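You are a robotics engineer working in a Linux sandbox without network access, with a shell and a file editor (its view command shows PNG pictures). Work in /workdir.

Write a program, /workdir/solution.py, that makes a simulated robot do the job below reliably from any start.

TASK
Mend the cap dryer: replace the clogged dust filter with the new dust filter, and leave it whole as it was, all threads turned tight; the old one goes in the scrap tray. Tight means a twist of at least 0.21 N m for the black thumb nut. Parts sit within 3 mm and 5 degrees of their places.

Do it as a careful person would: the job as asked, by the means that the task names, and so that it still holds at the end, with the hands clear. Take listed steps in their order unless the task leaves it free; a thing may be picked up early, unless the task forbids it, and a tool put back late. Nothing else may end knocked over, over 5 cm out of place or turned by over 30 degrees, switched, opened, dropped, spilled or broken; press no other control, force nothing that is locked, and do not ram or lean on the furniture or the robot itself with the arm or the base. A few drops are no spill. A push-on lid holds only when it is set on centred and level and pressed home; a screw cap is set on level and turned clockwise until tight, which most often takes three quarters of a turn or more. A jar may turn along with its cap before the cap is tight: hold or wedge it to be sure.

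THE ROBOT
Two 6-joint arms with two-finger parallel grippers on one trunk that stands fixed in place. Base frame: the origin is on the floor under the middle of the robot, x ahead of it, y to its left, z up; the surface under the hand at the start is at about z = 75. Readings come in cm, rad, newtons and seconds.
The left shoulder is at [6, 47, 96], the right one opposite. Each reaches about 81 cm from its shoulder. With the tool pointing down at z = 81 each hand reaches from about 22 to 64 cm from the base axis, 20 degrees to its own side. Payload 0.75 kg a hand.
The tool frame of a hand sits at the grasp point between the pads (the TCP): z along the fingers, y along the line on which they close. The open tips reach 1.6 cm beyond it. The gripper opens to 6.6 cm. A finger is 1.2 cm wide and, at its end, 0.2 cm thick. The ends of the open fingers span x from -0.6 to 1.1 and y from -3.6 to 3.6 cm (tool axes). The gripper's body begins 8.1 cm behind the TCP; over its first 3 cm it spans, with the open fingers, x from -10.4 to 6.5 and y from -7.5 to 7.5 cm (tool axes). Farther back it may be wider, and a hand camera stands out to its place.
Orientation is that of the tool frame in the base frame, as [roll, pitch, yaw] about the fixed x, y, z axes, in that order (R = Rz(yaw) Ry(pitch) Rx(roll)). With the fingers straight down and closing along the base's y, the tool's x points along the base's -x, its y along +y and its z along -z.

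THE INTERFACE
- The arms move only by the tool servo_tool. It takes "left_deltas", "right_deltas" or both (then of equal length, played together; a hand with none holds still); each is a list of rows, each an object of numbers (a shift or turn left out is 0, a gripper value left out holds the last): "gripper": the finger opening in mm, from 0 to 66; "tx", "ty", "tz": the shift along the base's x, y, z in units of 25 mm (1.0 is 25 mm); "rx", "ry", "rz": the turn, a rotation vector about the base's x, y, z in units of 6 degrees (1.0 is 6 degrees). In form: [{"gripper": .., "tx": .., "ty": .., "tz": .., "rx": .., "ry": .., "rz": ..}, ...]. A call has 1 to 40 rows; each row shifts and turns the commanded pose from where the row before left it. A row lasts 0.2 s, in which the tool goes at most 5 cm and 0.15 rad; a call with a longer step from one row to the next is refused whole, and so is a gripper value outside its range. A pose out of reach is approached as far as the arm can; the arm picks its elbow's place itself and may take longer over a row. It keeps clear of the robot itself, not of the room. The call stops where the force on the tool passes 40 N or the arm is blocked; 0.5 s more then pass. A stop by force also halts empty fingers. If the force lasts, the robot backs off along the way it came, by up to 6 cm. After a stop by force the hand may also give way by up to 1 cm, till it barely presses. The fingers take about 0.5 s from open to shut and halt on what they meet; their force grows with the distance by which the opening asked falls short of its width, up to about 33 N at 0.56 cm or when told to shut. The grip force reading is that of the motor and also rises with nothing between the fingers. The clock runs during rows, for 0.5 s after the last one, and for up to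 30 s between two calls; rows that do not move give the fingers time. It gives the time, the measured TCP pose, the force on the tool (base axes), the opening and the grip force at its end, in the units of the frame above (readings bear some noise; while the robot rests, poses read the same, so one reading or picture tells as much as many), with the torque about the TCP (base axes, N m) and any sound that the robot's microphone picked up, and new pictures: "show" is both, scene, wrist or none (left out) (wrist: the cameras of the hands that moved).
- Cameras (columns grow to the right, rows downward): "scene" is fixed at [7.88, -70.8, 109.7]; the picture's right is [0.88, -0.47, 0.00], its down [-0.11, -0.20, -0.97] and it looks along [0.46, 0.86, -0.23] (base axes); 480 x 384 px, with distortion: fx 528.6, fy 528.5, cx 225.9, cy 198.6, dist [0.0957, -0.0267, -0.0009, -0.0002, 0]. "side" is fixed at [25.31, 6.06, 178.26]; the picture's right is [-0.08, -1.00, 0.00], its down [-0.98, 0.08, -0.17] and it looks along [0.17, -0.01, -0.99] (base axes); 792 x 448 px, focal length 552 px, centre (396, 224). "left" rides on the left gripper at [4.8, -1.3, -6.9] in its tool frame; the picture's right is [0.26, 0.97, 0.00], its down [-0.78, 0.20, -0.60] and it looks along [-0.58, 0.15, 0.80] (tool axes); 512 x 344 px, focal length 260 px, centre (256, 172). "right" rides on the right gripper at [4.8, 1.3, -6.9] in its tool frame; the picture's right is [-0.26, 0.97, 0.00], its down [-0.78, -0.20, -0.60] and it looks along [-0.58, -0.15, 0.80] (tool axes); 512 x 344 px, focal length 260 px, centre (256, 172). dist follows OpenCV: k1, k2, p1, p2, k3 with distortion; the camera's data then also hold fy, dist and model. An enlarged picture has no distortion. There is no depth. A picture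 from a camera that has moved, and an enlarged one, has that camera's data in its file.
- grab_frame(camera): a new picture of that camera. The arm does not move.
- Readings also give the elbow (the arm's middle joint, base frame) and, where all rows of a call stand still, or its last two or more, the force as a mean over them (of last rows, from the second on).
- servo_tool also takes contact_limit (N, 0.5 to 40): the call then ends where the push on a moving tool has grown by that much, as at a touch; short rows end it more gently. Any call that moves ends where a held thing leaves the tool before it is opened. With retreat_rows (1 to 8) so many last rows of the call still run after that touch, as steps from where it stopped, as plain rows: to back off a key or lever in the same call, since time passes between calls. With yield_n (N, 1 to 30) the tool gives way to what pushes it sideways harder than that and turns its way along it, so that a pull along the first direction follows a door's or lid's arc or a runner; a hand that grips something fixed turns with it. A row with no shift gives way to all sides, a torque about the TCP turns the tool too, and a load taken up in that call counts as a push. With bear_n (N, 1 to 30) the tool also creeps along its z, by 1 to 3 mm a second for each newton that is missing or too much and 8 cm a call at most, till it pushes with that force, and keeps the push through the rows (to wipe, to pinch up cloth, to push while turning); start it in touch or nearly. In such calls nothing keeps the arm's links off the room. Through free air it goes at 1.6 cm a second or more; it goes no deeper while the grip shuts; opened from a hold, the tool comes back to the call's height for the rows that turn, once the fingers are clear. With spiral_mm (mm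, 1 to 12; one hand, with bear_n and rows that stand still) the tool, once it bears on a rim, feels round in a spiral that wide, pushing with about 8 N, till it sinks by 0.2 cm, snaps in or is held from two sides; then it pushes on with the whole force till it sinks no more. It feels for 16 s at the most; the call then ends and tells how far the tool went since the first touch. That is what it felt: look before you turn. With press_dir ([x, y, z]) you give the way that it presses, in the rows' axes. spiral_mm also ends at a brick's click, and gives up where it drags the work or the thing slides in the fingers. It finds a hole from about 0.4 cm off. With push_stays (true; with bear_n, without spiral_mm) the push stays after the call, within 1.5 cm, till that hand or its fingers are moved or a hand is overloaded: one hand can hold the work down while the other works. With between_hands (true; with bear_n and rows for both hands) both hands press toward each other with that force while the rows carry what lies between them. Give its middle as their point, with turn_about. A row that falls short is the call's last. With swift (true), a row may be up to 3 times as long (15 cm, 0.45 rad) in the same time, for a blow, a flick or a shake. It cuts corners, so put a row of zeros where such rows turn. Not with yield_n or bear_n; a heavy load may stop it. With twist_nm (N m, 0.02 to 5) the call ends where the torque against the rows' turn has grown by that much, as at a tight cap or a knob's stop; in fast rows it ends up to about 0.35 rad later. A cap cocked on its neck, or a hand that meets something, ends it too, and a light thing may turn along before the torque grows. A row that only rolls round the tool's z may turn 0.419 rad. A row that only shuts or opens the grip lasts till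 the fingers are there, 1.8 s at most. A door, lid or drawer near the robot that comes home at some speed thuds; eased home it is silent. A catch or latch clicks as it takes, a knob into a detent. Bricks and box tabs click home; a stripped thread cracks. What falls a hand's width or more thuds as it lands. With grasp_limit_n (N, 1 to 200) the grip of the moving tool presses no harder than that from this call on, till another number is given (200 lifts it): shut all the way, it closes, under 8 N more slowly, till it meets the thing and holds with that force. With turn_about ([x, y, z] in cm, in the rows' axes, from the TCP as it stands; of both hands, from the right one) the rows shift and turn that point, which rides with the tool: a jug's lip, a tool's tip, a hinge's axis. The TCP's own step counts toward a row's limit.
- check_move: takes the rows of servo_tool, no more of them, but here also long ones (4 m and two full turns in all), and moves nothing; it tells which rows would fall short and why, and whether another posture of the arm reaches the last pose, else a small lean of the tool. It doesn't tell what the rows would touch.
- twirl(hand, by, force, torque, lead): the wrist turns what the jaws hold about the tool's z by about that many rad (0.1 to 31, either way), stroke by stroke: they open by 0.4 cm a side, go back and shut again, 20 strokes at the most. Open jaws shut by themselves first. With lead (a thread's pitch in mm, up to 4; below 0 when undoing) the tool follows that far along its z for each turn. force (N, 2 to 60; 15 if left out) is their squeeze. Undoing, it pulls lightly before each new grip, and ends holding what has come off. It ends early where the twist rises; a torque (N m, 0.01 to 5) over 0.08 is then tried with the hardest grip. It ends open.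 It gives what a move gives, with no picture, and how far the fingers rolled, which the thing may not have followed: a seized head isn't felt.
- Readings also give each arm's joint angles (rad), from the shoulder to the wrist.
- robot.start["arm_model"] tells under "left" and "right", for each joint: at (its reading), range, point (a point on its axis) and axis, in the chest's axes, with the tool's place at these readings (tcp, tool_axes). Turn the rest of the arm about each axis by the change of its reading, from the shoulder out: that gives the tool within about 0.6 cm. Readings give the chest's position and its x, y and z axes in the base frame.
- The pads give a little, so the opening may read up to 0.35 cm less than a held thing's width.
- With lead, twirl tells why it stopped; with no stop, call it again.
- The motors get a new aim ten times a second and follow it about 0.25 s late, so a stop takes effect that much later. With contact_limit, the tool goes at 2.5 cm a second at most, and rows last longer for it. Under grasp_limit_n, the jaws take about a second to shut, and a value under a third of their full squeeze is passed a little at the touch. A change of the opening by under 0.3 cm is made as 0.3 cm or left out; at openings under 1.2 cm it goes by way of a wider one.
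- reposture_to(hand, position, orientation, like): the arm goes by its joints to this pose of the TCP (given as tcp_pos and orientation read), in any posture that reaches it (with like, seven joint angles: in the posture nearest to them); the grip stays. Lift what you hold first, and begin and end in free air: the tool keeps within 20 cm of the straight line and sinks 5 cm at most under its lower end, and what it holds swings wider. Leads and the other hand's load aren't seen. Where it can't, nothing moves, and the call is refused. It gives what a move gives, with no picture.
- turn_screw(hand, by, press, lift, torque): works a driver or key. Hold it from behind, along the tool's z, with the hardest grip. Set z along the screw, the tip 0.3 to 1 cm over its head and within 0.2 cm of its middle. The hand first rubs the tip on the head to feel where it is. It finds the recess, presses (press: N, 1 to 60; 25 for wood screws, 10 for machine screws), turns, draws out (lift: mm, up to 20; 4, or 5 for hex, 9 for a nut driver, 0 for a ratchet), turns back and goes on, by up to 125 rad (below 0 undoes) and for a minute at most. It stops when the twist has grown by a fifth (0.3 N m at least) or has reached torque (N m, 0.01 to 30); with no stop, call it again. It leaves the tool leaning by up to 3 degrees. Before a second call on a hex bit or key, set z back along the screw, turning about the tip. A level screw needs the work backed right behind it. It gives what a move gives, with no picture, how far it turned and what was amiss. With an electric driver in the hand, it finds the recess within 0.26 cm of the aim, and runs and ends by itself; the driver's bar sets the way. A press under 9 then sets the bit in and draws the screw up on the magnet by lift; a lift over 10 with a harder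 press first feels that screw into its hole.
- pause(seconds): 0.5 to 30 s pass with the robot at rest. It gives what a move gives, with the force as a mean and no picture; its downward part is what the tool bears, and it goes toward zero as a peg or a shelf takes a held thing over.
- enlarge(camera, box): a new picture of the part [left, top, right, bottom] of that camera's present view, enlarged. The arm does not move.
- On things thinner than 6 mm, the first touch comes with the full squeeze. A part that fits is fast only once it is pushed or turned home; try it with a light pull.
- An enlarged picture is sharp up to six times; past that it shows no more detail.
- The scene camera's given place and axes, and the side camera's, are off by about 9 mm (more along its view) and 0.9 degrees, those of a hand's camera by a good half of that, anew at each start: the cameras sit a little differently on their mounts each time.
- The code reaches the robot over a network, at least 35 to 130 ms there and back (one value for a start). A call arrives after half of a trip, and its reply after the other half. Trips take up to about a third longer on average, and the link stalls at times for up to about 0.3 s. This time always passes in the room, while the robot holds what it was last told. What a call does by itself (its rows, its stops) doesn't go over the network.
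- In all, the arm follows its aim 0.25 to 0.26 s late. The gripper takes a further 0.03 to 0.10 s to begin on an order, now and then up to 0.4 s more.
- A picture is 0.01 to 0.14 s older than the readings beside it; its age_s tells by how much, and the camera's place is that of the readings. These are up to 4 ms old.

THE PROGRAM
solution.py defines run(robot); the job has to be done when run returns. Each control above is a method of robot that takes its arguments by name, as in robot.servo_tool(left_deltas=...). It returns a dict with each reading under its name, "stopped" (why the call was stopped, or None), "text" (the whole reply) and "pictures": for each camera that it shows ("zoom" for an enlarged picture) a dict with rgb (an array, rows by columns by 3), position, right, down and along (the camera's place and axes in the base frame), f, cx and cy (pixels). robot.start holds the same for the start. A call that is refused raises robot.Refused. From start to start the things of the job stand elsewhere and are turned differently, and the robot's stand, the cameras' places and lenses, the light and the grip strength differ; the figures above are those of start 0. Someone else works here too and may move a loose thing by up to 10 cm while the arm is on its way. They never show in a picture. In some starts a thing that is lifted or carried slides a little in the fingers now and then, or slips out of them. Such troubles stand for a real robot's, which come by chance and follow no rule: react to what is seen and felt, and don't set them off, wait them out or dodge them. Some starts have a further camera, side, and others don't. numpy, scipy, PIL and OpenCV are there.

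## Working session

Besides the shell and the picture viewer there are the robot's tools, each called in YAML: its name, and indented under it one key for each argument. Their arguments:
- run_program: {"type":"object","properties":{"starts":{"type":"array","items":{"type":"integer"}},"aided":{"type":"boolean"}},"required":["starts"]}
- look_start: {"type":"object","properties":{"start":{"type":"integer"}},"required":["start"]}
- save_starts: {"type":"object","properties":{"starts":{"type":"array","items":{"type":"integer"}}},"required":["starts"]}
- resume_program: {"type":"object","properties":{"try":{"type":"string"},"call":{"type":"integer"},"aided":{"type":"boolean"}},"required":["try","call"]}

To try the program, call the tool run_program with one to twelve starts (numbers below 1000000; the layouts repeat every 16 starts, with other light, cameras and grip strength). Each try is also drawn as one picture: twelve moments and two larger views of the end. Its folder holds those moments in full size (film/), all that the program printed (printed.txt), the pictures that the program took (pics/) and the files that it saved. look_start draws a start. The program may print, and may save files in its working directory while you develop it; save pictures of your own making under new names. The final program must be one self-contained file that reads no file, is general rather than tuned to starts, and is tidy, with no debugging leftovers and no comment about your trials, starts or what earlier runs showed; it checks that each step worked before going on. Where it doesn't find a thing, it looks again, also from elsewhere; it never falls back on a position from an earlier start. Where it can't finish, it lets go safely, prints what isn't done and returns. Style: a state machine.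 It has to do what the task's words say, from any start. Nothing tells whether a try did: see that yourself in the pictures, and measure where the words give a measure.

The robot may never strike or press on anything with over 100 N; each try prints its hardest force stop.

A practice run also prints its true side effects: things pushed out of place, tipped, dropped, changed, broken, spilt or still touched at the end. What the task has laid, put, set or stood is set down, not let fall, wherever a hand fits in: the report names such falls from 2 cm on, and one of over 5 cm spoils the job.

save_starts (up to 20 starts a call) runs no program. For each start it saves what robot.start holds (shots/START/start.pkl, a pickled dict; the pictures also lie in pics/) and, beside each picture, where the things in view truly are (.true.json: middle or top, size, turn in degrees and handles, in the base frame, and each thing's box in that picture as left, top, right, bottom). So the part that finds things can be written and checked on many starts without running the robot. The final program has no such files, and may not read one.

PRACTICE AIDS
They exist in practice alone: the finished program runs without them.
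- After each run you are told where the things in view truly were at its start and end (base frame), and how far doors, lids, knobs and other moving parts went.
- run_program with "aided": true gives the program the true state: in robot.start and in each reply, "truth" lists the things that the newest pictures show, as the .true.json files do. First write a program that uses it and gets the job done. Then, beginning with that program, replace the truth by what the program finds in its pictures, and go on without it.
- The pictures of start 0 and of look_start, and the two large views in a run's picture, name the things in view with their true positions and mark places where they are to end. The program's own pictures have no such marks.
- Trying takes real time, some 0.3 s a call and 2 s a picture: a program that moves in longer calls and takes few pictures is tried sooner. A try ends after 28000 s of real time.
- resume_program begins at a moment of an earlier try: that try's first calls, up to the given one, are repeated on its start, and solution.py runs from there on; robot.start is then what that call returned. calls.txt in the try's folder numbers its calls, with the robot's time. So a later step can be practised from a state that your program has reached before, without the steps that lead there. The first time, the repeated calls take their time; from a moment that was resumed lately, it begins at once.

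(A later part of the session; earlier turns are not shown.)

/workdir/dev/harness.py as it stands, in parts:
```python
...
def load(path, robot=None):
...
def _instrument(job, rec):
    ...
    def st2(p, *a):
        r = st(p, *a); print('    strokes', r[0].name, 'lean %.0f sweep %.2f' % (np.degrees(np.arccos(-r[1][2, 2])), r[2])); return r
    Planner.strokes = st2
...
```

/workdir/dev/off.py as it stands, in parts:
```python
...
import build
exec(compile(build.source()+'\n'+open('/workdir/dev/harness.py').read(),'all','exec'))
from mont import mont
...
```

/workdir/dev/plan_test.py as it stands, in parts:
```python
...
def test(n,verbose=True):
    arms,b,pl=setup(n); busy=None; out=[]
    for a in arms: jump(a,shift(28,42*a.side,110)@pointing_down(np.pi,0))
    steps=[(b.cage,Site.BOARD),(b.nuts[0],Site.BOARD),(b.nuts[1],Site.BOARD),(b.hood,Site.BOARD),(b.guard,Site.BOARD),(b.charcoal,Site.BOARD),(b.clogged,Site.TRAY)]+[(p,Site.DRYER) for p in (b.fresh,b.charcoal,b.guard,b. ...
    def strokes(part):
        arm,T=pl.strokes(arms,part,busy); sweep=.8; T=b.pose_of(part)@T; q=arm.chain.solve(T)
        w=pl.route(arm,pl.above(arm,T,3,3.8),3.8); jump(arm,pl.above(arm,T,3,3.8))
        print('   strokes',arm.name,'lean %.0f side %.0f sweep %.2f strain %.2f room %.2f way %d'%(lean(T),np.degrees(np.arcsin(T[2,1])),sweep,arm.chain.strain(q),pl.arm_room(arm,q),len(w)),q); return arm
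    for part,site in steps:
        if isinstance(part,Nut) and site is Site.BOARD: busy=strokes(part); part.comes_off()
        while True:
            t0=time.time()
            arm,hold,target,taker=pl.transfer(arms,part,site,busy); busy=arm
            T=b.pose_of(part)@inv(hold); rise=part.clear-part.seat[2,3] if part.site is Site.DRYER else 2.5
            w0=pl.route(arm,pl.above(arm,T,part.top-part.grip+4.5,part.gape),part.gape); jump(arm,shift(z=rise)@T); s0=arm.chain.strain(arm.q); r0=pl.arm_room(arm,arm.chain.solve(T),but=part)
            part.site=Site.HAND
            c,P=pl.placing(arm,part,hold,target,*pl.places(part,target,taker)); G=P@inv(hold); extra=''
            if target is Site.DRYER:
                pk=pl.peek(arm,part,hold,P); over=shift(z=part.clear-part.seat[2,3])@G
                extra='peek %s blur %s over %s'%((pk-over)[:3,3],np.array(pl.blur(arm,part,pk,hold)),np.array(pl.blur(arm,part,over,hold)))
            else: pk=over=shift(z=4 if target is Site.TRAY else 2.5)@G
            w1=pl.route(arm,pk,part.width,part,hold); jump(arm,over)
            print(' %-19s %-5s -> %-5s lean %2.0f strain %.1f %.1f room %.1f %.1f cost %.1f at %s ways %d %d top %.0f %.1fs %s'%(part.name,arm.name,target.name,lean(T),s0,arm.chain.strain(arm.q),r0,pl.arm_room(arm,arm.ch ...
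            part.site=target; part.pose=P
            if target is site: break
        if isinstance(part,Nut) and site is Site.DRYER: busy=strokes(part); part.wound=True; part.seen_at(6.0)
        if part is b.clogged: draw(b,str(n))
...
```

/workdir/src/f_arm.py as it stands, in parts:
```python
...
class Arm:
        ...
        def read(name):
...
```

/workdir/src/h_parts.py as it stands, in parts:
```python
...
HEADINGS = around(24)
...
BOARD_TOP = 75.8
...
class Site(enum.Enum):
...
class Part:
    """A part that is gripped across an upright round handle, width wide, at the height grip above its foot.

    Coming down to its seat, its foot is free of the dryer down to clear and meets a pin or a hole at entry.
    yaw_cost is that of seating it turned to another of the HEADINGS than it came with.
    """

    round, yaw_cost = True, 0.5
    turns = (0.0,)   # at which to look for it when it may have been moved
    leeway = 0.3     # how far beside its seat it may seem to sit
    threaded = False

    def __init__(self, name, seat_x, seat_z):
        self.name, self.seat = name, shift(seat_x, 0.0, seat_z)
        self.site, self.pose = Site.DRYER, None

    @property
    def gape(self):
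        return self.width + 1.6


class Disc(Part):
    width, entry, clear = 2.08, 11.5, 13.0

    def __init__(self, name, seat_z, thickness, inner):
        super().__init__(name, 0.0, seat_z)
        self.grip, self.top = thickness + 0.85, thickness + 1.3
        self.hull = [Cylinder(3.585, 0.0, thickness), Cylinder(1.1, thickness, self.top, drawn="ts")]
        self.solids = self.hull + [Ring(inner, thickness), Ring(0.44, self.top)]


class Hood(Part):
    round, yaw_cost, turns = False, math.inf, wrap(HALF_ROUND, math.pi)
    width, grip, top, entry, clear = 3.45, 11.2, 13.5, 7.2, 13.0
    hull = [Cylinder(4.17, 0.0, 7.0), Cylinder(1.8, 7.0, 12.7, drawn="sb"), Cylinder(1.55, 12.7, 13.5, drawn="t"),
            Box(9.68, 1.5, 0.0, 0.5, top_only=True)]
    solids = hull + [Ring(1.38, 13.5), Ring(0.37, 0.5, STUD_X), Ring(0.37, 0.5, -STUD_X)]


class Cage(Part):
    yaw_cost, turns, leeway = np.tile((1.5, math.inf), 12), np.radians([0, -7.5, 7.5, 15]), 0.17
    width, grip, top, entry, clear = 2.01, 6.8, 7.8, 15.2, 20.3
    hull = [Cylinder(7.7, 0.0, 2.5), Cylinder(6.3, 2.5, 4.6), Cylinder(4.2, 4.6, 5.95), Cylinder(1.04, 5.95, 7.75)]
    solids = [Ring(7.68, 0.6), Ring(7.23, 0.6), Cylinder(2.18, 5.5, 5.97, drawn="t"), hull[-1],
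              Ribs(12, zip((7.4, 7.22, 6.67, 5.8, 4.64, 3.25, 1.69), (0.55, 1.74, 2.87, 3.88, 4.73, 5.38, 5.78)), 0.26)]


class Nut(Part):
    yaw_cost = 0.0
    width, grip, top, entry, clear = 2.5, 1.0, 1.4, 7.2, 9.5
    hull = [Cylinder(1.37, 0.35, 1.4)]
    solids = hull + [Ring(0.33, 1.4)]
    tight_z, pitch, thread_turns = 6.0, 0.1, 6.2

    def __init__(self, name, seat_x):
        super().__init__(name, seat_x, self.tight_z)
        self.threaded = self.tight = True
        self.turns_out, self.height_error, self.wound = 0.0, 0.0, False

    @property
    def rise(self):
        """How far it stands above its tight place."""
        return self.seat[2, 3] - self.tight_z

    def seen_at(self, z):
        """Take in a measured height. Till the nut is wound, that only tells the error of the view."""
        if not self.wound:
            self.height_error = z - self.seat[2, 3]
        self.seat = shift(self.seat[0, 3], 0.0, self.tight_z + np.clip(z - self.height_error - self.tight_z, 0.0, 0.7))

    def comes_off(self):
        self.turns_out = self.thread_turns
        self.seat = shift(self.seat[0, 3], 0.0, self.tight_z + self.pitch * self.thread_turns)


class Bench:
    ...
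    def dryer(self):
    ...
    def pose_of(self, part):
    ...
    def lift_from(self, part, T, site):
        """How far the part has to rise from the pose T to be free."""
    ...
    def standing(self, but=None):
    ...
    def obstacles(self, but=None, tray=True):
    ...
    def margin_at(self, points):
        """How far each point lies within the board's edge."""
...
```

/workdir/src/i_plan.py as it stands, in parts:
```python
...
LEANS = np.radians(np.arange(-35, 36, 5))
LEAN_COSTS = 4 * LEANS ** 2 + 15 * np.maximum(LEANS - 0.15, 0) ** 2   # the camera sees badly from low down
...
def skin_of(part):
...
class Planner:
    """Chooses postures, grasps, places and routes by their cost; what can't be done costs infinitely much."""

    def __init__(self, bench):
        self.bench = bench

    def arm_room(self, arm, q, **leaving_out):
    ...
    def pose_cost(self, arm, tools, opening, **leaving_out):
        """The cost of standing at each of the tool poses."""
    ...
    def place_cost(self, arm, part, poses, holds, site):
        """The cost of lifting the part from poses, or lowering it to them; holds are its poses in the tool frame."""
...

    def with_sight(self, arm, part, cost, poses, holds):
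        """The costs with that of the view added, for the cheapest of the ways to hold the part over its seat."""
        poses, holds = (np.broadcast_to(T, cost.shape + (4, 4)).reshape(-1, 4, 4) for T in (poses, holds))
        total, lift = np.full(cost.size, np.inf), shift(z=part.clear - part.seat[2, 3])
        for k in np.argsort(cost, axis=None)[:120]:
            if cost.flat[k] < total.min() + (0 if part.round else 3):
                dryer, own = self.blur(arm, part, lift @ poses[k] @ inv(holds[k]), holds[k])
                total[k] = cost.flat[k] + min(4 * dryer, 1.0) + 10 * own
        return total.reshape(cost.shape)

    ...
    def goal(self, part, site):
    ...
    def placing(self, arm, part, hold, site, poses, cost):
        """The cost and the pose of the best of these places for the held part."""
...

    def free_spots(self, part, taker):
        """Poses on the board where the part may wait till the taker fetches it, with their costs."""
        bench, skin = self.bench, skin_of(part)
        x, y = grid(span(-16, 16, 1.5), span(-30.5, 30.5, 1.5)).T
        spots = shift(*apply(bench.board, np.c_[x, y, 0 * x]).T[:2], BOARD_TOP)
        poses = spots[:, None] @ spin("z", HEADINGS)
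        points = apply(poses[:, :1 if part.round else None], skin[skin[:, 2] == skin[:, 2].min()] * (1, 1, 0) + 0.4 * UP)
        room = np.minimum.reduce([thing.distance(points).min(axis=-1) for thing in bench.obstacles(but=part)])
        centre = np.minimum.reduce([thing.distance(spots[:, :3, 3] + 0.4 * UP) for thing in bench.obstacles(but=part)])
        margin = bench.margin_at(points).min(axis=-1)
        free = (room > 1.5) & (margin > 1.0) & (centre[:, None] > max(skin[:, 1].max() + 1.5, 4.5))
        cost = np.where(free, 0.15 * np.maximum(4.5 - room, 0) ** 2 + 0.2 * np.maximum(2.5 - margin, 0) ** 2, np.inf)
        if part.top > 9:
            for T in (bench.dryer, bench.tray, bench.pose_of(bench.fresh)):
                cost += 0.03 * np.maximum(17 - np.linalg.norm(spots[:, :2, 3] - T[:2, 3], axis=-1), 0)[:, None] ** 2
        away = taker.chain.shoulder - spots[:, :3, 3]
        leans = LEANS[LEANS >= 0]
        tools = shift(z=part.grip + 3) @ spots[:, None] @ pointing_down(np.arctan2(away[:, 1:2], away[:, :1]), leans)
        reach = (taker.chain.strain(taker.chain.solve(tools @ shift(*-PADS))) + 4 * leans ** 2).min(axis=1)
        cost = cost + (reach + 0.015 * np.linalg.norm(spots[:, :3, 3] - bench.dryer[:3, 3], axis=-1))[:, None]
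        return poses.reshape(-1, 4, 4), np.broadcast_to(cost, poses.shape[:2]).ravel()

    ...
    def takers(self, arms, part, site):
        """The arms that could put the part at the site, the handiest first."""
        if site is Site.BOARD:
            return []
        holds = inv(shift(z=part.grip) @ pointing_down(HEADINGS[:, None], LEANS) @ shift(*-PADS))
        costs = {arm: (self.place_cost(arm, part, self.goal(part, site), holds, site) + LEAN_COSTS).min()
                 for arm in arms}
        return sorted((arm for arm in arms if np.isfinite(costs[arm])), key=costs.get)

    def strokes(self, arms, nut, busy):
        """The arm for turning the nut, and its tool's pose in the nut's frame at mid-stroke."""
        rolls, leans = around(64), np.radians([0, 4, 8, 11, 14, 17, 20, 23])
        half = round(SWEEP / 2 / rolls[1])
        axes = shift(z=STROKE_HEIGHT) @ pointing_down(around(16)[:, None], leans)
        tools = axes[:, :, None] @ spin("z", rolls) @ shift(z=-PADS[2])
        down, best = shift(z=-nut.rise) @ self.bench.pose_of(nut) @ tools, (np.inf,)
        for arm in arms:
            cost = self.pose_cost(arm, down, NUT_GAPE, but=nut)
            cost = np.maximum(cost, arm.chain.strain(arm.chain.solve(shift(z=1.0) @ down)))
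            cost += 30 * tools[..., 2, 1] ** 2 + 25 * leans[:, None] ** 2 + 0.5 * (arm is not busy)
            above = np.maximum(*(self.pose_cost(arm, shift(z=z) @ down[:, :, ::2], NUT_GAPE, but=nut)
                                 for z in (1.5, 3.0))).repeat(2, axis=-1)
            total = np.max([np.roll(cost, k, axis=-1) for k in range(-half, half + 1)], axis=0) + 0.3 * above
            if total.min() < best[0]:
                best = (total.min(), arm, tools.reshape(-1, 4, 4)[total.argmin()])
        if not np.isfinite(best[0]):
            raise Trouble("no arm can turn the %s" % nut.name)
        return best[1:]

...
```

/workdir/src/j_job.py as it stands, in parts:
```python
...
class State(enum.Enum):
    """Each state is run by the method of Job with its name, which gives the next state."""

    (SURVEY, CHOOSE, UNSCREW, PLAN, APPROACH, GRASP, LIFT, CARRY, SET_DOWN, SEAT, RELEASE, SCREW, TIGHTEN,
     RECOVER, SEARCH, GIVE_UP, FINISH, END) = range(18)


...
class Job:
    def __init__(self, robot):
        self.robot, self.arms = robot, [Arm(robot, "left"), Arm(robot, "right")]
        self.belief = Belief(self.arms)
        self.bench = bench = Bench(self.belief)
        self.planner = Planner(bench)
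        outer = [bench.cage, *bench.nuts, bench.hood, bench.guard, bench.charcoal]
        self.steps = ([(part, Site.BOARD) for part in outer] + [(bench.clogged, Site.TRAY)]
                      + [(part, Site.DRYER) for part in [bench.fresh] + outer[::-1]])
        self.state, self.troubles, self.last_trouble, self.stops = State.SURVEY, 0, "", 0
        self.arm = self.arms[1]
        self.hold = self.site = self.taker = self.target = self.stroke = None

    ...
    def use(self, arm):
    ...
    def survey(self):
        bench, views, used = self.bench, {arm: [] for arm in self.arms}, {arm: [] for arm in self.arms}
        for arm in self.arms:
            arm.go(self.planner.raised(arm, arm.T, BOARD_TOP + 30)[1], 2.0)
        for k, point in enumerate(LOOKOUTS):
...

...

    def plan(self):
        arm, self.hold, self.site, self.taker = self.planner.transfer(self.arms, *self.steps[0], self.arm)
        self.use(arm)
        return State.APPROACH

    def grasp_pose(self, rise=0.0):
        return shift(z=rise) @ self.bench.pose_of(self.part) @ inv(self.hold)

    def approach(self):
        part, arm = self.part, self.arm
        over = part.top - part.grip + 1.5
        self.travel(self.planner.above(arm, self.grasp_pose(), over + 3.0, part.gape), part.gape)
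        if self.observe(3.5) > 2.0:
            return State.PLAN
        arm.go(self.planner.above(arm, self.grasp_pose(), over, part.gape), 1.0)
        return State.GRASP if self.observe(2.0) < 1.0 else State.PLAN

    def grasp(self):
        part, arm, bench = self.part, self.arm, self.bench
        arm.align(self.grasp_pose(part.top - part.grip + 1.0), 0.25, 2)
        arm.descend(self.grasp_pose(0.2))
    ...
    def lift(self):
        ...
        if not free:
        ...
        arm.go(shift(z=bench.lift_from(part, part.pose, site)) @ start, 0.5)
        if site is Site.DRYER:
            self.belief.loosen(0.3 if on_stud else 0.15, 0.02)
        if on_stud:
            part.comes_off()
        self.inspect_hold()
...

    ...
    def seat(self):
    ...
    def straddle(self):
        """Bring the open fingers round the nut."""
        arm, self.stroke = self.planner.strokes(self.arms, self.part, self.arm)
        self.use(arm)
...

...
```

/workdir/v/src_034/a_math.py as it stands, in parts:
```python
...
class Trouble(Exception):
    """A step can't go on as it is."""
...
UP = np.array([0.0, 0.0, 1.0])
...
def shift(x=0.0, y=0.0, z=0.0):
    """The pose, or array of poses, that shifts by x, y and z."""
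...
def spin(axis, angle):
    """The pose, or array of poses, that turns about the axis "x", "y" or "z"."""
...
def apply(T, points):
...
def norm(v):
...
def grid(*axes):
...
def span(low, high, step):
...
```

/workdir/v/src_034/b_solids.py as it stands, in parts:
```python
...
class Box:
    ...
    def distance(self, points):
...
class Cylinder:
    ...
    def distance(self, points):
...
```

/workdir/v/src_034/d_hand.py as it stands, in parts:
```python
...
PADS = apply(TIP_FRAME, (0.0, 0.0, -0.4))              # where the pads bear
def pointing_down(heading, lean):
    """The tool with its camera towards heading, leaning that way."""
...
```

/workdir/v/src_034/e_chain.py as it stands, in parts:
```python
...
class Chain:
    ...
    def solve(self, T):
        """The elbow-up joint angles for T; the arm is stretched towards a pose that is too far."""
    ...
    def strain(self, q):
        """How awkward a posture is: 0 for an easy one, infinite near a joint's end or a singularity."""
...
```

View /workdir/v/m.png

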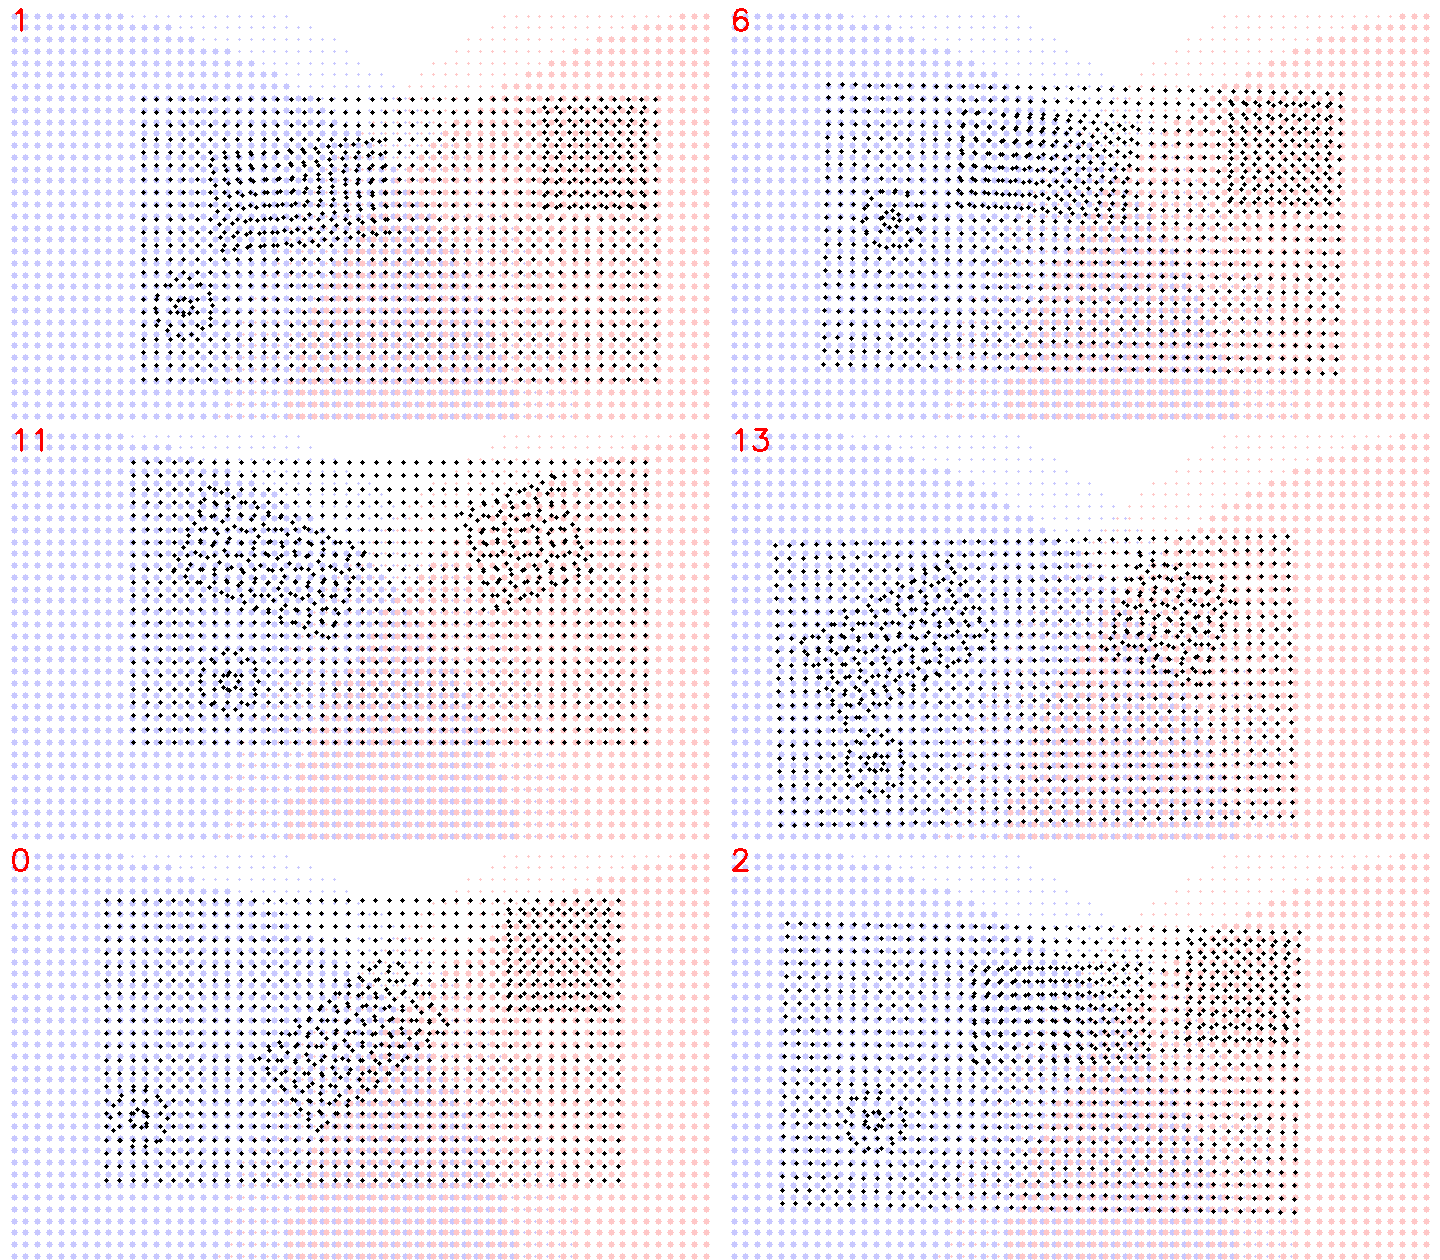

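```bash
cd /workdir && python3 - <<'E'
def sub(path, old, new):
    s=open(path).read(); assert s.count(old)==1,(old,s.count(old)); open(path,'w').write(s.replace(old,new))
def between(path,a,b,new):
    s=open(path).read(); i=s.index(a); j=s.index(b,i); open(path,'w').write(s[:i]+new+s[j:])
H='src/h_parts.py'; P='src/i_plan.py'; J='src/j_job.py'
between(P,"    def free_spots(","    def strokes(",'''    def spot_costs(self, part, taker, spots, but):
        """For each spot and heading, the cost of leaving the part there till the taker fetches it."""
        bench, skin = self.bench, skin_of(part)
        poses = spots[:, None] @ spin("z", HEADINGS[:1 if part.round else None])
        points = apply(poses, np.vstack([skin[skin[:, 2] == skin[:, 2].min()] * (1, 1, 0), 0 * UP]) + 0.4 * UP)
        room = np.minimum.reduce([thing.distance(points) for thing in bench.obstacles(but)])
        room, centre, margin = room.min(axis=-1), room[..., -1], bench.margin_at(points).min(axis=-1)
        free = (room > 1.5) & (margin > 1.0) & (centre > max(skin[:, 1].max() + 1.5, 4.5))
        cost = np.where(free, 0.15 * np.maximum(4.5 - room, 0) ** 2 + 0.2 * np.maximum(2.5 - margin, 0) ** 2, np.inf)
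        if part is bench.hood:   # it would be in the gripper's way
            for T in (bench.dryer, bench.tray, bench.pose_of(bench.fresh)):
                cost += 0.03 * np.maximum(17 - np.linalg.norm(spots[:, :2, 3] - T[:2, 3], axis=-1), 0)[:, None] ** 2
        away, leans = taker.chain.shoulder - spots[:, :3, 3], LEANS[LEANS >= 0]
        tools = shift(z=part.grip + 3) @ spots[:, None] @ pointing_down(np.arctan2(away[:, 1:2], away[:, :1]), leans)
        reach = (taker.chain.strain(taker.chain.solve(tools @ shift(*-PADS))) + 4 * leans ** 2).min(axis=1)
        return cost + (reach + 0.01 * np.linalg.norm(spots[:, :3, 3] - bench.dryer[:3, 3], axis=-1))[:, None]

    def free_spots(self, part, taker):
        """Poses on the board where the part may wait, with their costs; also that of crowding the parts to come."""
        bench = self.bench
        x, y = grid(span(-16, 16, 1.5), span(-30.5, 30.5, 1.5)).T
        spots = shift(*apply(bench.board, np.c_[x, y, 0 * x]).T[:2], BOARD_TOP)
        cost, apart = self.spot_costs(part, taker, spots, part), np.hypot(x - x[:, None], y - y[:, None])
        for later in (bench.hood, bench.guard, bench.charcoal):
            if later is not part and later.site is Site.DRYER and bench.fresh.site is not Site.DRYER:
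                costs = [self.spot_costs(later, arm, spots, part).min(axis=1) for arm in self.takers(later, Site.DRYER)]
                liking = np.exp(-np.min(costs + [np.full(len(x), 20.0)], axis=0))
                left = (apart > part.bulk + later.bulk) @ liking
                cost = cost - np.log(left / liking.sum() + 0.005)[:, None]
        poses = spots[:, None] @ spin("z", HEADINGS)
        return poses.reshape(-1, 4, 4), np.broadcast_to(cost - cost.min().clip(max=0), poses.shape[:2]).ravel()

    def transfer(self, part, site, busy):
        """The arm, hold, site and taker for the part's next move, by way of the board if need be; or None."""
        for target, taker in [(site, None)] + [(Site.BOARD, taker) for taker in self.takers(part, site)]:
            best = (np.inf,)
            for arm in sorted(self.arms, key=lambda arm: arm is not busy):
                grasps = self.grasps(arm, part, target)
                places = self.places(part, target, taker or arm) if grasps else None
                for cost, hold in grasps:
                    cost += 0.5 * (arm is not busy)
                    if cost + places[1].min() + 0.5 < best[0]:
                        cost += self.placing(arm, part, hold, target, *places)[0]
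                        best = (cost, arm, hold) if cost < best[0] else best
            if np.isfinite(best[0]):
                return best[1], best[2], target, taker or best[1]
        return None

    def takers(self, part, site):
        """The arms that could put the part at the site, the handiest first."""
        if site is Site.BOARD:
            return []
        holds = inv(shift(z=part.grip) @ pointing_down(HEADINGS[:, None], LEANS) @ shift(*-PADS))
        if site is Site.DRYER:
            tools = self.goal(part, site) @ inv(holds)
            costs = {arm: (np.maximum(*(arm.chain.strain(arm.chain.solve(shift(z=z) @ tools))
                                        for z in (0.0, part.clear - part.seat[2, 3]))) + LEAN_COSTS).min() for arm in self.arms}
        else:
            costs = {arm: (self.place_cost(arm, part, self.goal(part, site), holds, site) + LEAN_COSTS).min()
                 for arm in self.arms}
        return sorted((arm for arm in self.arms if np.isfinite(costs[arm])), key=costs.get)

''')
between(P,"        if site is Site.DRYER:\n            tools = self.goal","        return sorted((arm",'''        tools = shift(z=np.array([0.0, self.bench.lift_from(part, self.goal(part, site), site)]))[:, None, None]
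        tools = tools @ self.goal(part, site) @ inv(holds)
        costs = {arm: (arm.chain.strain(arm.chain.solve(tools)).max(axis=0) + LEAN_COSTS).min() for arm in self.arms}
''')
sub(P,"cost - cost.min().clip(max=0), poses","cost, poses")
sub(P,"cost - np.log(left / liking.sum() + 0.005)[:, None]","cost - np.log(0.995 * left / liking.sum() + 0.005)[:, None]")
sub(P,'''    def __init__(self, bench):
        self.bench = bench
''','''    def __init__(self, bench, arms):
        self.bench, self.arms = bench, arms
''')
sub(P,"def strokes(self, arms, nut, busy):","def strokes(self, nut, busy):")
sub(P,"        for arm in arms:\n            cost = self.pose_cost(arm, down","        for arm in self.arms:\n            cost = self.pose_cost(arm, down")
sub(H,"    width, entry, clear = 2.08, 11.5, 13.0","    width, entry, clear, bulk = 2.08, 11.5, 13.0, 5.0")
sub(H,"    width, grip, top, entry, clear = 3.45, 11.2, 13.5, 7.2, 13.0","    width, grip, top, entry, clear, bulk = 3.45, 11.2, 13.5, 7.2, 13.0, 8.0")
sub(H,"    width, grip, top, entry, clear = 2.01, 6.8, 7.8, 15.2, 20.3","    width, grip, top, entry, clear, bulk = 2.01, 6.8, 7.8, 15.2, 20.3, 8.5")
sub(H,"    width, grip, top, entry, clear = 2.5, 1.0, 1.4, 7.2, 9.5","    width, grip, top, entry, clear, bulk = 2.5, 1.0, 1.4, 7.2, 9.5, 2.5")
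sub(H,'''    yaw_cost is that of''','''    On the board it takes up about the radius bulk.
    yaw_cost is that of''')
sub(J,"Planner(bench)","Planner(bench, self.arms)")
sub(J,"self.planner.strokes(self.arms, self.part, self.arm)","self.planner.strokes(self.part, self.arm)")
between(J,"    def plan(self):","    def grasp_pose(",'''    def plan(self):
        way = self.planner.transfer(*self.steps[0], self.arm)
        if way is None:
            return State.MAKE_ROOM
        arm, self.hold, self.site, self.taker = way
        self.use(arm)
        return State.APPROACH

    def make_room(self):
        """Have the bulkiest of the waiting parts put further aside."""
        waiting = [part for part in self.bench.standing(self.part) if part.site is Site.BOARD and part not in self.shifted]
        if not waiting:
            raise Trouble("no arm can move the %s" % self.part.name)
        part = max(waiting, key=lambda part: part.bulk)
        part.site = Site.ASTRAY
        self.shifted.append(part)
        self.steps.insert(0, (part, Site.BOARD))
        return State.PLAN

''')
sub(J,'''    (SURVEY, CHOOSE, UNSCREW, PLAN, APPROACH, GRASP, LIFT, CARRY, SET_DOWN, SEAT, RELEASE, SCREW, TIGHTEN,
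     RECOVER, SEARCH, GIVE_UP, FINISH, END) = range(18)''','''    (SURVEY, CHOOSE, UNSCREW, PLAN, MAKE_ROOM, APPROACH, GRASP, LIFT, CARRY, SET_DOWN, SEAT, RELEASE, SCREW, TIGHTEN,
     RECOVER, SEARCH, GIVE_UP, FINISH, END) = range(19)''')
sub(J,"        self.arm = self.arms[1]\n","        self.arm, self.shifted = self.arms[1], []\n")
T='dev/plan_test.py'
sub(T,"Planner(bench)","Planner(bench,arms)")
sub(T,"pl.strokes(arms,part,busy)","pl.strokes(part,busy)")
sub(T,"    for part,site in steps:\n        if isinstance(part,Nut) and site is Site.BOARD:","    shifted=[]\n    while steps:\n        part,site=steps[0]\n        if isinstance(part,Nut) and site is Site.BOARD and part.threaded:")
sub(T,"part.comes_off()","part.comes_off(); part.threaded=False")
sub(T,"arm,hold,target,taker=pl.transfer(arms,part,site,busy); busy=arm","""way=pl.transfer(part,site,busy)
            if way is None:
                w=[p for p in b.standing(part) if p.site is Site.BOARD and p not in shifted]
                if not w: raise Trouble('no way '+part.name)
                p=max(w,key=lambda p:p.bulk); p.site=Site.ASTRAY; shifted.append(p); steps.insert(0,(p,Site.BOARD)); print('  MAKE ROOM for',part.name); break
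            arm,hold,target,taker=way; busy=arm""")
sub(T,"            if target is site: break\n","            if target is site: steps.pop(0); break\n        if way is None: continue\n")
sub('dev/harness.py',"lean %.0f sweep %.2f' % (np.degrees(np.arccos(-r[1][2, 2])), r[2]))","lean %.0f' % np.degrees(np.arccos(-r[1][2, 2])))")
E
(bash /tmp/pt.sh 1 6 & bash /tmp/pt.sh 11 13; wait); for n in 1 6 11 13; do grep -v strokes v/plan_$n.txt | cut -c1-118; done
```

```text
LAYOUT 1
 dome cage           left  -> BOARD lean 10 strain 0.0 0.8 room 8.3 10.8 cost 5.5 at [33. -8.] ways 1 3 top 22 15.6s 
 first thumb nut     left  -> BOARD lean  5 strain 0.0 0.1 room 1.7 1.6 cost 0.6 at [55. 26.] ways 3 2 top 10 13.7s 
 second thumb nut    left  -> BOARD lean 20 strain 0.3 0.1 room 1.4 1.3 cost 0.6 at [47. 29.] ways 3 3 top 24 19.5s 
 air hood            left  -> BOARD lean 10 strain 0.0 0.0 room 12.7 9.1 cost 6.8 at [28. 11.] ways 2 3 top 15 13.0s 
  MAKE ROOM for filter guard
 dome cage           right -> BOARD lean  0 strain 0.0 0.0 room 11.2 6.4 cost 1.2 at [ 33. -21.] ways 1 1 top 2 7.8s 
 filter guard        left  -> BOARD lean  0 strain 0.0 0.1 room 7.4 2.9 cost 1.9 at [34.  2.] ways 2 3 top 15 4.6s 
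 charcoal filter     left  -> BOARD lean  0 strain 0.0 0.9 room 5.8 6.9 cost 1.9 at [28. -7.] ways 2 3 top 15 8.5s 
  MAKE ROOM for clogged dust filter
 air hood            left  -> BOARD lean 10 strain 0.0 0.0 room 10.0 10.0 cost 0.8 at [28. 11.] ways 1 1 top 2 17.5s 
  MAKE ROOM for clogged dust filter
 filter guard        left  -> BOARD lean  5 strain 0.0 0.0 room 1.6 1.6 cost 0.7 at [34.  2.] ways 3 1 top 2 6.4s 
  MAKE ROOM for clogged dust filter
 charcoal filter     right -> BOARD lean  0 strain 0.0 0.0 room 5.9 4.6 cost 0.4 at [40. -8.] ways 3 1 top 2 6.9s 
 clogged dust filter left  -> BOARD lean  0 strain 0.0 0.9 room 3.9 7.3 cost 1.5 at [28. -7.] ways 3 3 top 15 9.2s 
 clogged dust filter right -> TRAY  lean  0 strain 0.0 0.0 room 6.3 1.9 cost 0.0 at [ 50. -24.] ways 2 3 top 8 4.9s 
 new dust filter     left  -> DRYER lean  0 strain 0.0 0.0 room 1.4 3.9 cost 0.5 at [46. 12.] ways 3 2 top 14 4.8s pee
 charcoal filter     left  -> DRYER lean 25 strain 0.8 0.0 room 4.1 1.9 cost 0.9 at [46. 12.] ways 2 3 top 15 5.9s pee
 filter guard        left  -> DRYER lean  5 strain 0.0 0.0 room 1.6 7.4 cost 0.5 at [46. 12.] ways 2 3 top 15 5.0s pee
 air hood            left  -> DRYER lean 10 strain 0.0 0.0 room 9.1 12.7 cost 1.0 at [46. 12.] ways 1 3 top 15 5.4s pe
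 first thumb nut     left  -> DRYER lean  5 strain 0.1 0.0 room 1.6 1.7 cost 0.9 at [45. 21.] ways 2 3 top 12 3.7s pee
 second thumb nut    left  -> DRYER lean 20 strain 0.1 0.3 room 1.3 1.4 cost 1.2 at [46.  4.] ways 3 3 top 22 4.7s pee
 dome cage           right -> BOARD lean  0 strain 0.0 0.0 room 6.8 11.1 cost 0.7 at [33. -7.] ways 1 1 top 2 4.7s 
 dome cage           left  -> DRYER lean 15 strain 0.2 0.0 room 11.7 8.9 cost 1.2 at [46. 12.] ways 1 2 top 21 4.2s pe
LAYOUT 6
 dome cage           left  -> BOARD lean 20 strain 0.0 0.0 room 8.9 5.5 cost 3.2 at [33. 17.] ways 1 3 top 24 9.1s 
 first thumb nut     left  -> BOARD lean  5 strain 0.0 0.0 room 1.7 2.9 cost 0.3 at [52. 28.] ways 3 2 top 10 10.7s 
 second thumb nut    right -> BOARD lean 25 strain 0.3 0.0 room 4.2 3.1 cost 0.6 at [ 38. -23.] ways 3 1 top 2 14.2s 
 air hood            left  -> BOARD lean 15 strain 0.1 0.0 room 12.7 7.2 cost 4.3 at [34. -0.] ways 2 3 top 15 11.5s 
 filter guard        left  -> BOARD lean 10 strain 0.0 0.0 room 7.4 1.3 cost 1.4 at [30. 31.] ways 2 3 top 15 3.3s 
 charcoal filter     left  -> BOARD lean 10 strain 0.0 0.8 room 5.9 1.5 cost 2.7 at [30. -9.] ways 1 3 top 17 5.2s 
  MAKE ROOM for clogged dust filter
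 dome cage           left  -> BOARD lean  0 strain 0.0 0.0 room 8.8 7.7 cost 0.9 at [34. 17.] ways 3 1 top 2 4.1s 
  MAKE ROOM for clogged dust filter
 air hood            left  -> BOARD lean 10 strain 0.1 0.0 room 14.9 14.5 cost 0.7 at [34.  1.] ways 1 1 top 2 17.4s 
  MAKE ROOM for clogged dust filter
 filter guard        left  -> BOARD lean  5 strain 0.0 0.0 room 1.6 1.6 cost 0.8 at [30. 31.] ways 3 1 top 2 4.4s 
  MAKE ROOM for clogged dust filter
 charcoal filter     right -> BOARD lean  0 strain 0.0 0.0 room 2.0 4.1 cost 0.3 at [ 34. -12.] ways 2 1 top 2 5.9s 
  MAKE ROOM for clogged dust filter
 new dust filter     left  -> BOARD lean  0 strain 0.0 0.0 room 2.4 2.2 cost 0.2 at [43. 31.] ways 1 1 top 2 4.5s 
  MAKE ROOM for clogged dust filter
 first thumb nut     left  -> BOARD lean  0 strain 0.0 0.0 room 3.1 3.1 cost 0.2 at [52. 28.] ways 2 1 top 2 4.6s 
  MAKE ROOM for clogged dust filter
 second thumb nut    right -> BOARD lean  5 strain 0.0 0.0 room 1.5 2.1 cost 0.3 at [ 38. -21.] ways 2 3 top 4 4.7s 
  !!!! no way clogged dust filter
LAYOUT 11
 dome cage           left  -> BOARD lean 15 strain 0.0 0.2 room 8.9 7.5 cost 11.4 at [40. -2.] ways 1 3 top 22 13.1s 
 first thumb nut     left  -> BOARD lean  5 strain 0.0 0.0 room 2.6 1.5 cost 0.5 at [34. 29.] ways 1 3 top 14 14.1s 
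 second thumb nut    left  -> BOARD lean 10 strain 0.1 0.0 room 1.7 1.7 cost 0.6 at [44. 27.] ways 3 3 top 19 18.3s 
  MAKE ROOM for air hood
 dome cage           right -> BOARD lean 10 strain 0.0 0.0 room 10.9 5.2 cost 1.4 at [ 38. -22.] ways 1 3 top 7 17.1s 
 air hood            left  -> BOARD lean 10 strain 0.0 0.0 room 12.1 10.6 cost 4.7 at [36.  7.] ways 2 3 top 15 17.4s 
 filter guard        left  -> BOARD lean  5 strain 0.0 1.0 room 7.4 1.3 cost 4.6 at [44.  2.] ways 2 3 top 15 6.2s 
  MAKE ROOM for charcoal filter
 air hood            left  -> BOARD lean 10 strain 0.0 0.0 room 14.3 14.3 cost 2.8 at [36.  7.] ways 2 1 top 2 18.3s 
  MAKE ROOM for charcoal filter
 filter guard        right -> BOARD lean 20 strain 0.5 0.0 room 1.9 3.5 cost 1.7 at [36. -8.] ways 3 3 top 10 7.6s 
 charcoal filter     left  -> BOARD lean  5 strain 0.0 0.8 room 5.8 1.4 cost 2.5 at [44.  2.] ways 3 3 top 15 4.4s 
  MAKE ROOM for clogged dust filter
 charcoal filter     right -> BOARD lean 20 strain 0.5 0.1 room 1.9 3.4 cost 1.0 at [46. -5.] ways 3 3 top 6 6.6s 
  MAKE ROOM for clogged dust filter
 new dust filter     left  -> BOARD lean  0 strain 0.0 0.0 room 5.2 1.5 cost 0.5 at [40. 20.] ways 3 1 top 2 4.2s 
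  MAKE ROOM for clogged dust filter
 first thumb nut     left  -> BOARD lean  5 strain 0.0 0.0 room 1.5 1.5 cost 0.2 at [37. 29.] ways 1 1 top 2 4.3s 
  MAKE ROOM for clogged dust filter
 second thumb nut    left  -> BOARD lean  0 strain 0.0 0.0 room 2.3 2.3 cost 0.2 at [44. 27.] ways 1 1 top 2 5.5s 
  !!!! no way clogged dust filter
LAYOUT 13
 dome cage           left  -> BOARD lean  0 strain 0.0 0.0 room 8.6 5.3 cost 4.1 at [30. 17.] ways 1 3 top 22 11.7s 
 first thumb nut     left  -> BOARD lean  5 strain 0.0 0.0 room 1.7 1.4 cost 0.3 at [52. 35.] ways 3 3 top 14 11.6s 
 second thumb nut    left  -> BOARD lean  0 strain 0.0 0.0 room 1.7 2.8 cost 1.0 at [23.  7.] ways 1 3 top 11 10.8s 
 air hood            left  -> BOARD lean 10 strain 0.0 0.0 room 9.6 8.9 cost 1.7 at [43.  9.] ways 2 3 top 15 10.9s 
 filter guard        left  -> BOARD lean  0 strain 0.0 0.0 room 7.4 4.2 cost 2.2 at [29.  2.] ways 2 3 top 15 3.9s 
 charcoal filter     left  -> BOARD lean  0 strain 0.0 0.7 room 5.8 9.0 cost 2.3 at [26. -7.] ways 2 3 top 15 8.2s 
 clogged dust filter left  -> TRAY  lean 30 strain 0.0 0.6 room 3.8 2.1 cost 0.8 at [45. -6.] ways 3 3 top 21 3.6s 
 new dust filter     left  -> DRYER lean  5 strain 0.0 0.0 room 3.6 3.8 cost 0.5 at [42. 28.] ways 3 3 top 15 4.3s pee
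 charcoal filter     left  -> DRYER lean 10 strain 0.2 0.0 room 7.2 5.8 cost 0.4 at [42. 28.] ways 1 3 top 15 5.2s pee
 filter guard        left  -> DRYER lean  0 strain 0.0 0.0 room 4.2 7.4 cost 0.5 at [42. 28.] ways 1 3 top 15 4.6s pee
 air hood            left  -> DRYER lean 10 strain 0.0 0.0 room 8.9 9.6 cost 1.0 at [42. 28.] ways 1 3 top 15 5.0s pee
 first thumb nut     left  -> DRYER lean  5 strain 0.0 0.0 room 1.4 1.7 cost 0.9 at [38. 35.] ways 2 3 top 14 3.6s pee
 second thumb nut    left  -> DRYER lean  0 strain 0.0 0.0 room 3.8 1.7 cost 1.0 at [46. 21.] ways 3 2 top 10 6.6s pee
 dome cage           left  -> DRYER lean  0 strain 0.0 0.0 room 7.6 8.6 cost 1.2 at [42. 28.] ways 3 2 top 21 3.5s pee
```

```bash
cd /workdir && ls shots/11/pics; rm -f v/m.png; python3 tools/mont.py v/m.png 3 0.66 1.2 $(for n in 1 6 11 13 3 14 15 7 12; do ls shots/$n/pics/*side.png; done)
```

```text
000_left.json
000_left.png
000_left.true.json
000_right.json
000_right.png
000_right.true.json
000_scene.json
000_scene.png
000_scene.true.json
000_side.json
000_side.png
000_side.true.json
```

View /workdir/v/m.png

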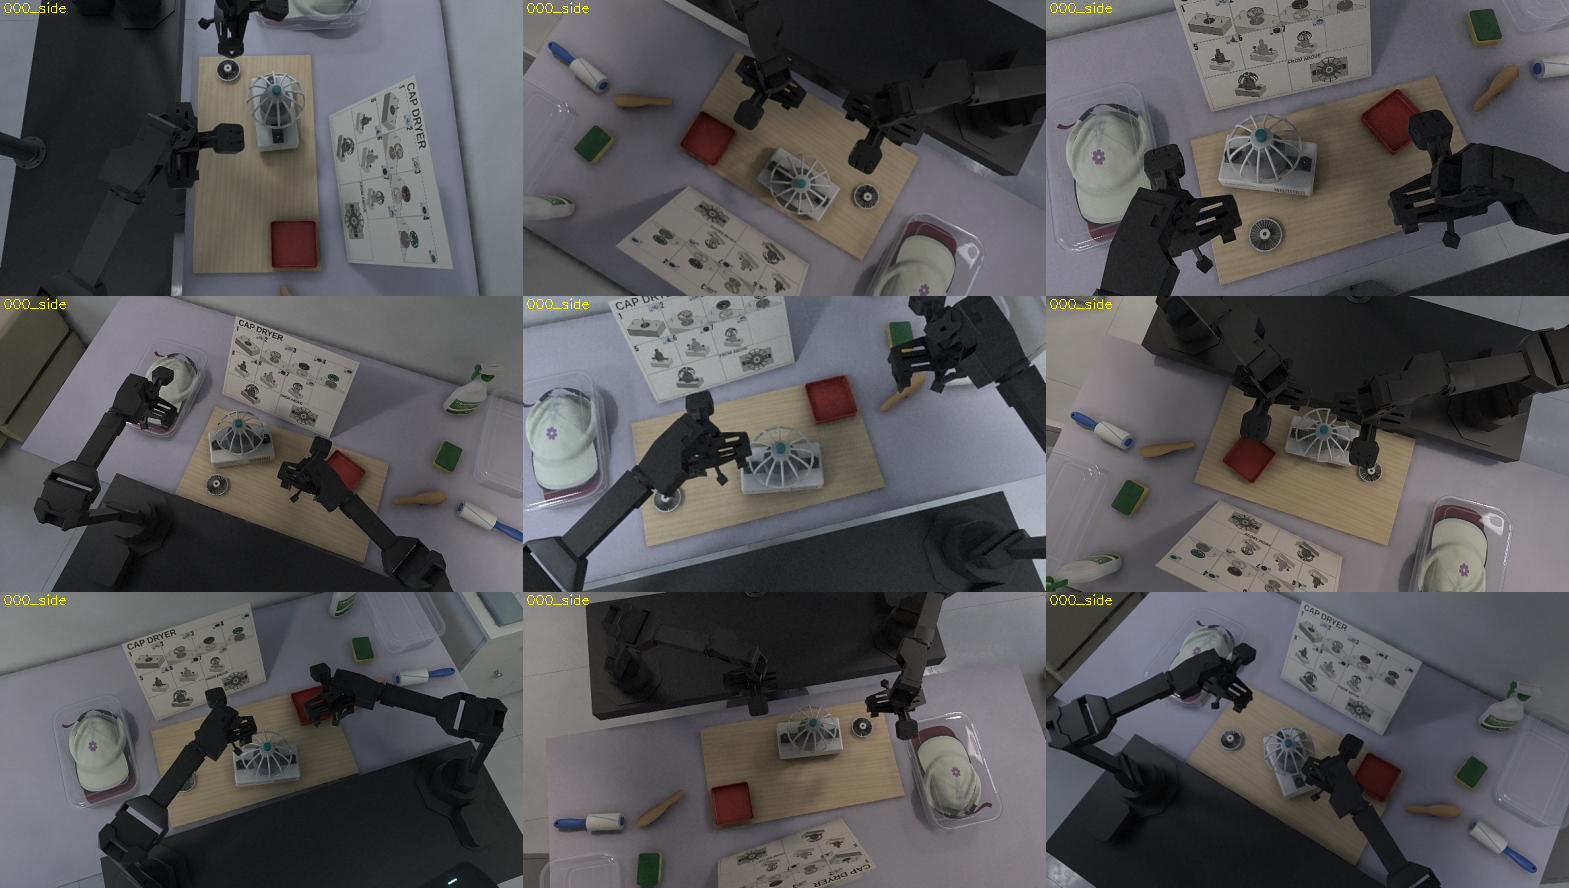

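```bash
cd /workdir && cat shots/7/pics/000_side.json | head -c 600; echo; cat > /tmp/d.py <<'E'
import json,cv2,numpy as np
ims=[]
for n,c in ((7,'side'),(3,'side'),(14,'scene'),(13,'scene')):
    j=json.load(open(f'/workdir/shots/{n}/pics/000_{c}.json')); im=cv2.imread(f'/workdir/shots/{n}/pics/000_{c}.png')
    im=np.clip(255*(im/255.)**(1/1.8),0,255).astype(np.uint8)
    R=np.array([j['right'],j['down'],j['along']]); e=np.array(j['position']); f=j.get('f',j.get('fx'))
    def px(p):
        l=R@(np.array(p,float)-e); return (int(f*l[0]/l[2]+j['cx']),int(f*l[1]/l[2]+j['cy']))
    for x,z,col in ((16,83,(0,0,255)),(16,75,(0,255,0))):
        for y in range(-60,61,5): cv2.circle(im,px((x,y,z)),2,col,-1)
    ims.append(cv2.resize(im,(792,448)) if c=='side' else cv2.resize(im,(792,int(792*im.shape[0]/im.shape[1]))))
h=max(i.shape[0] for i in ims[2:]); pad=lambda i,h: np.vstack([i,np.zeros((h-i.shape[0],792,3),np.uint8)])
cv2.imwrite('/workdir/v/m.png',np.vstack([np.hstack(ims[:2]),np.hstack([pad(i,h) for i in ims[2:]])]))
E
rm -f v/m.png; python3 /tmp/d.py
```

```text
{"position": [71.11, -7.62, 209.74], "right": [0.1785, 0.9839, 0.0], "down": [0.9491, -0.1721, -0.2639], "along": [-0.2596, 0.0471, -0.9646], "f": 615.4, "cx": 396.0, "cy": 224.0, "age_s": 0.083}
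```

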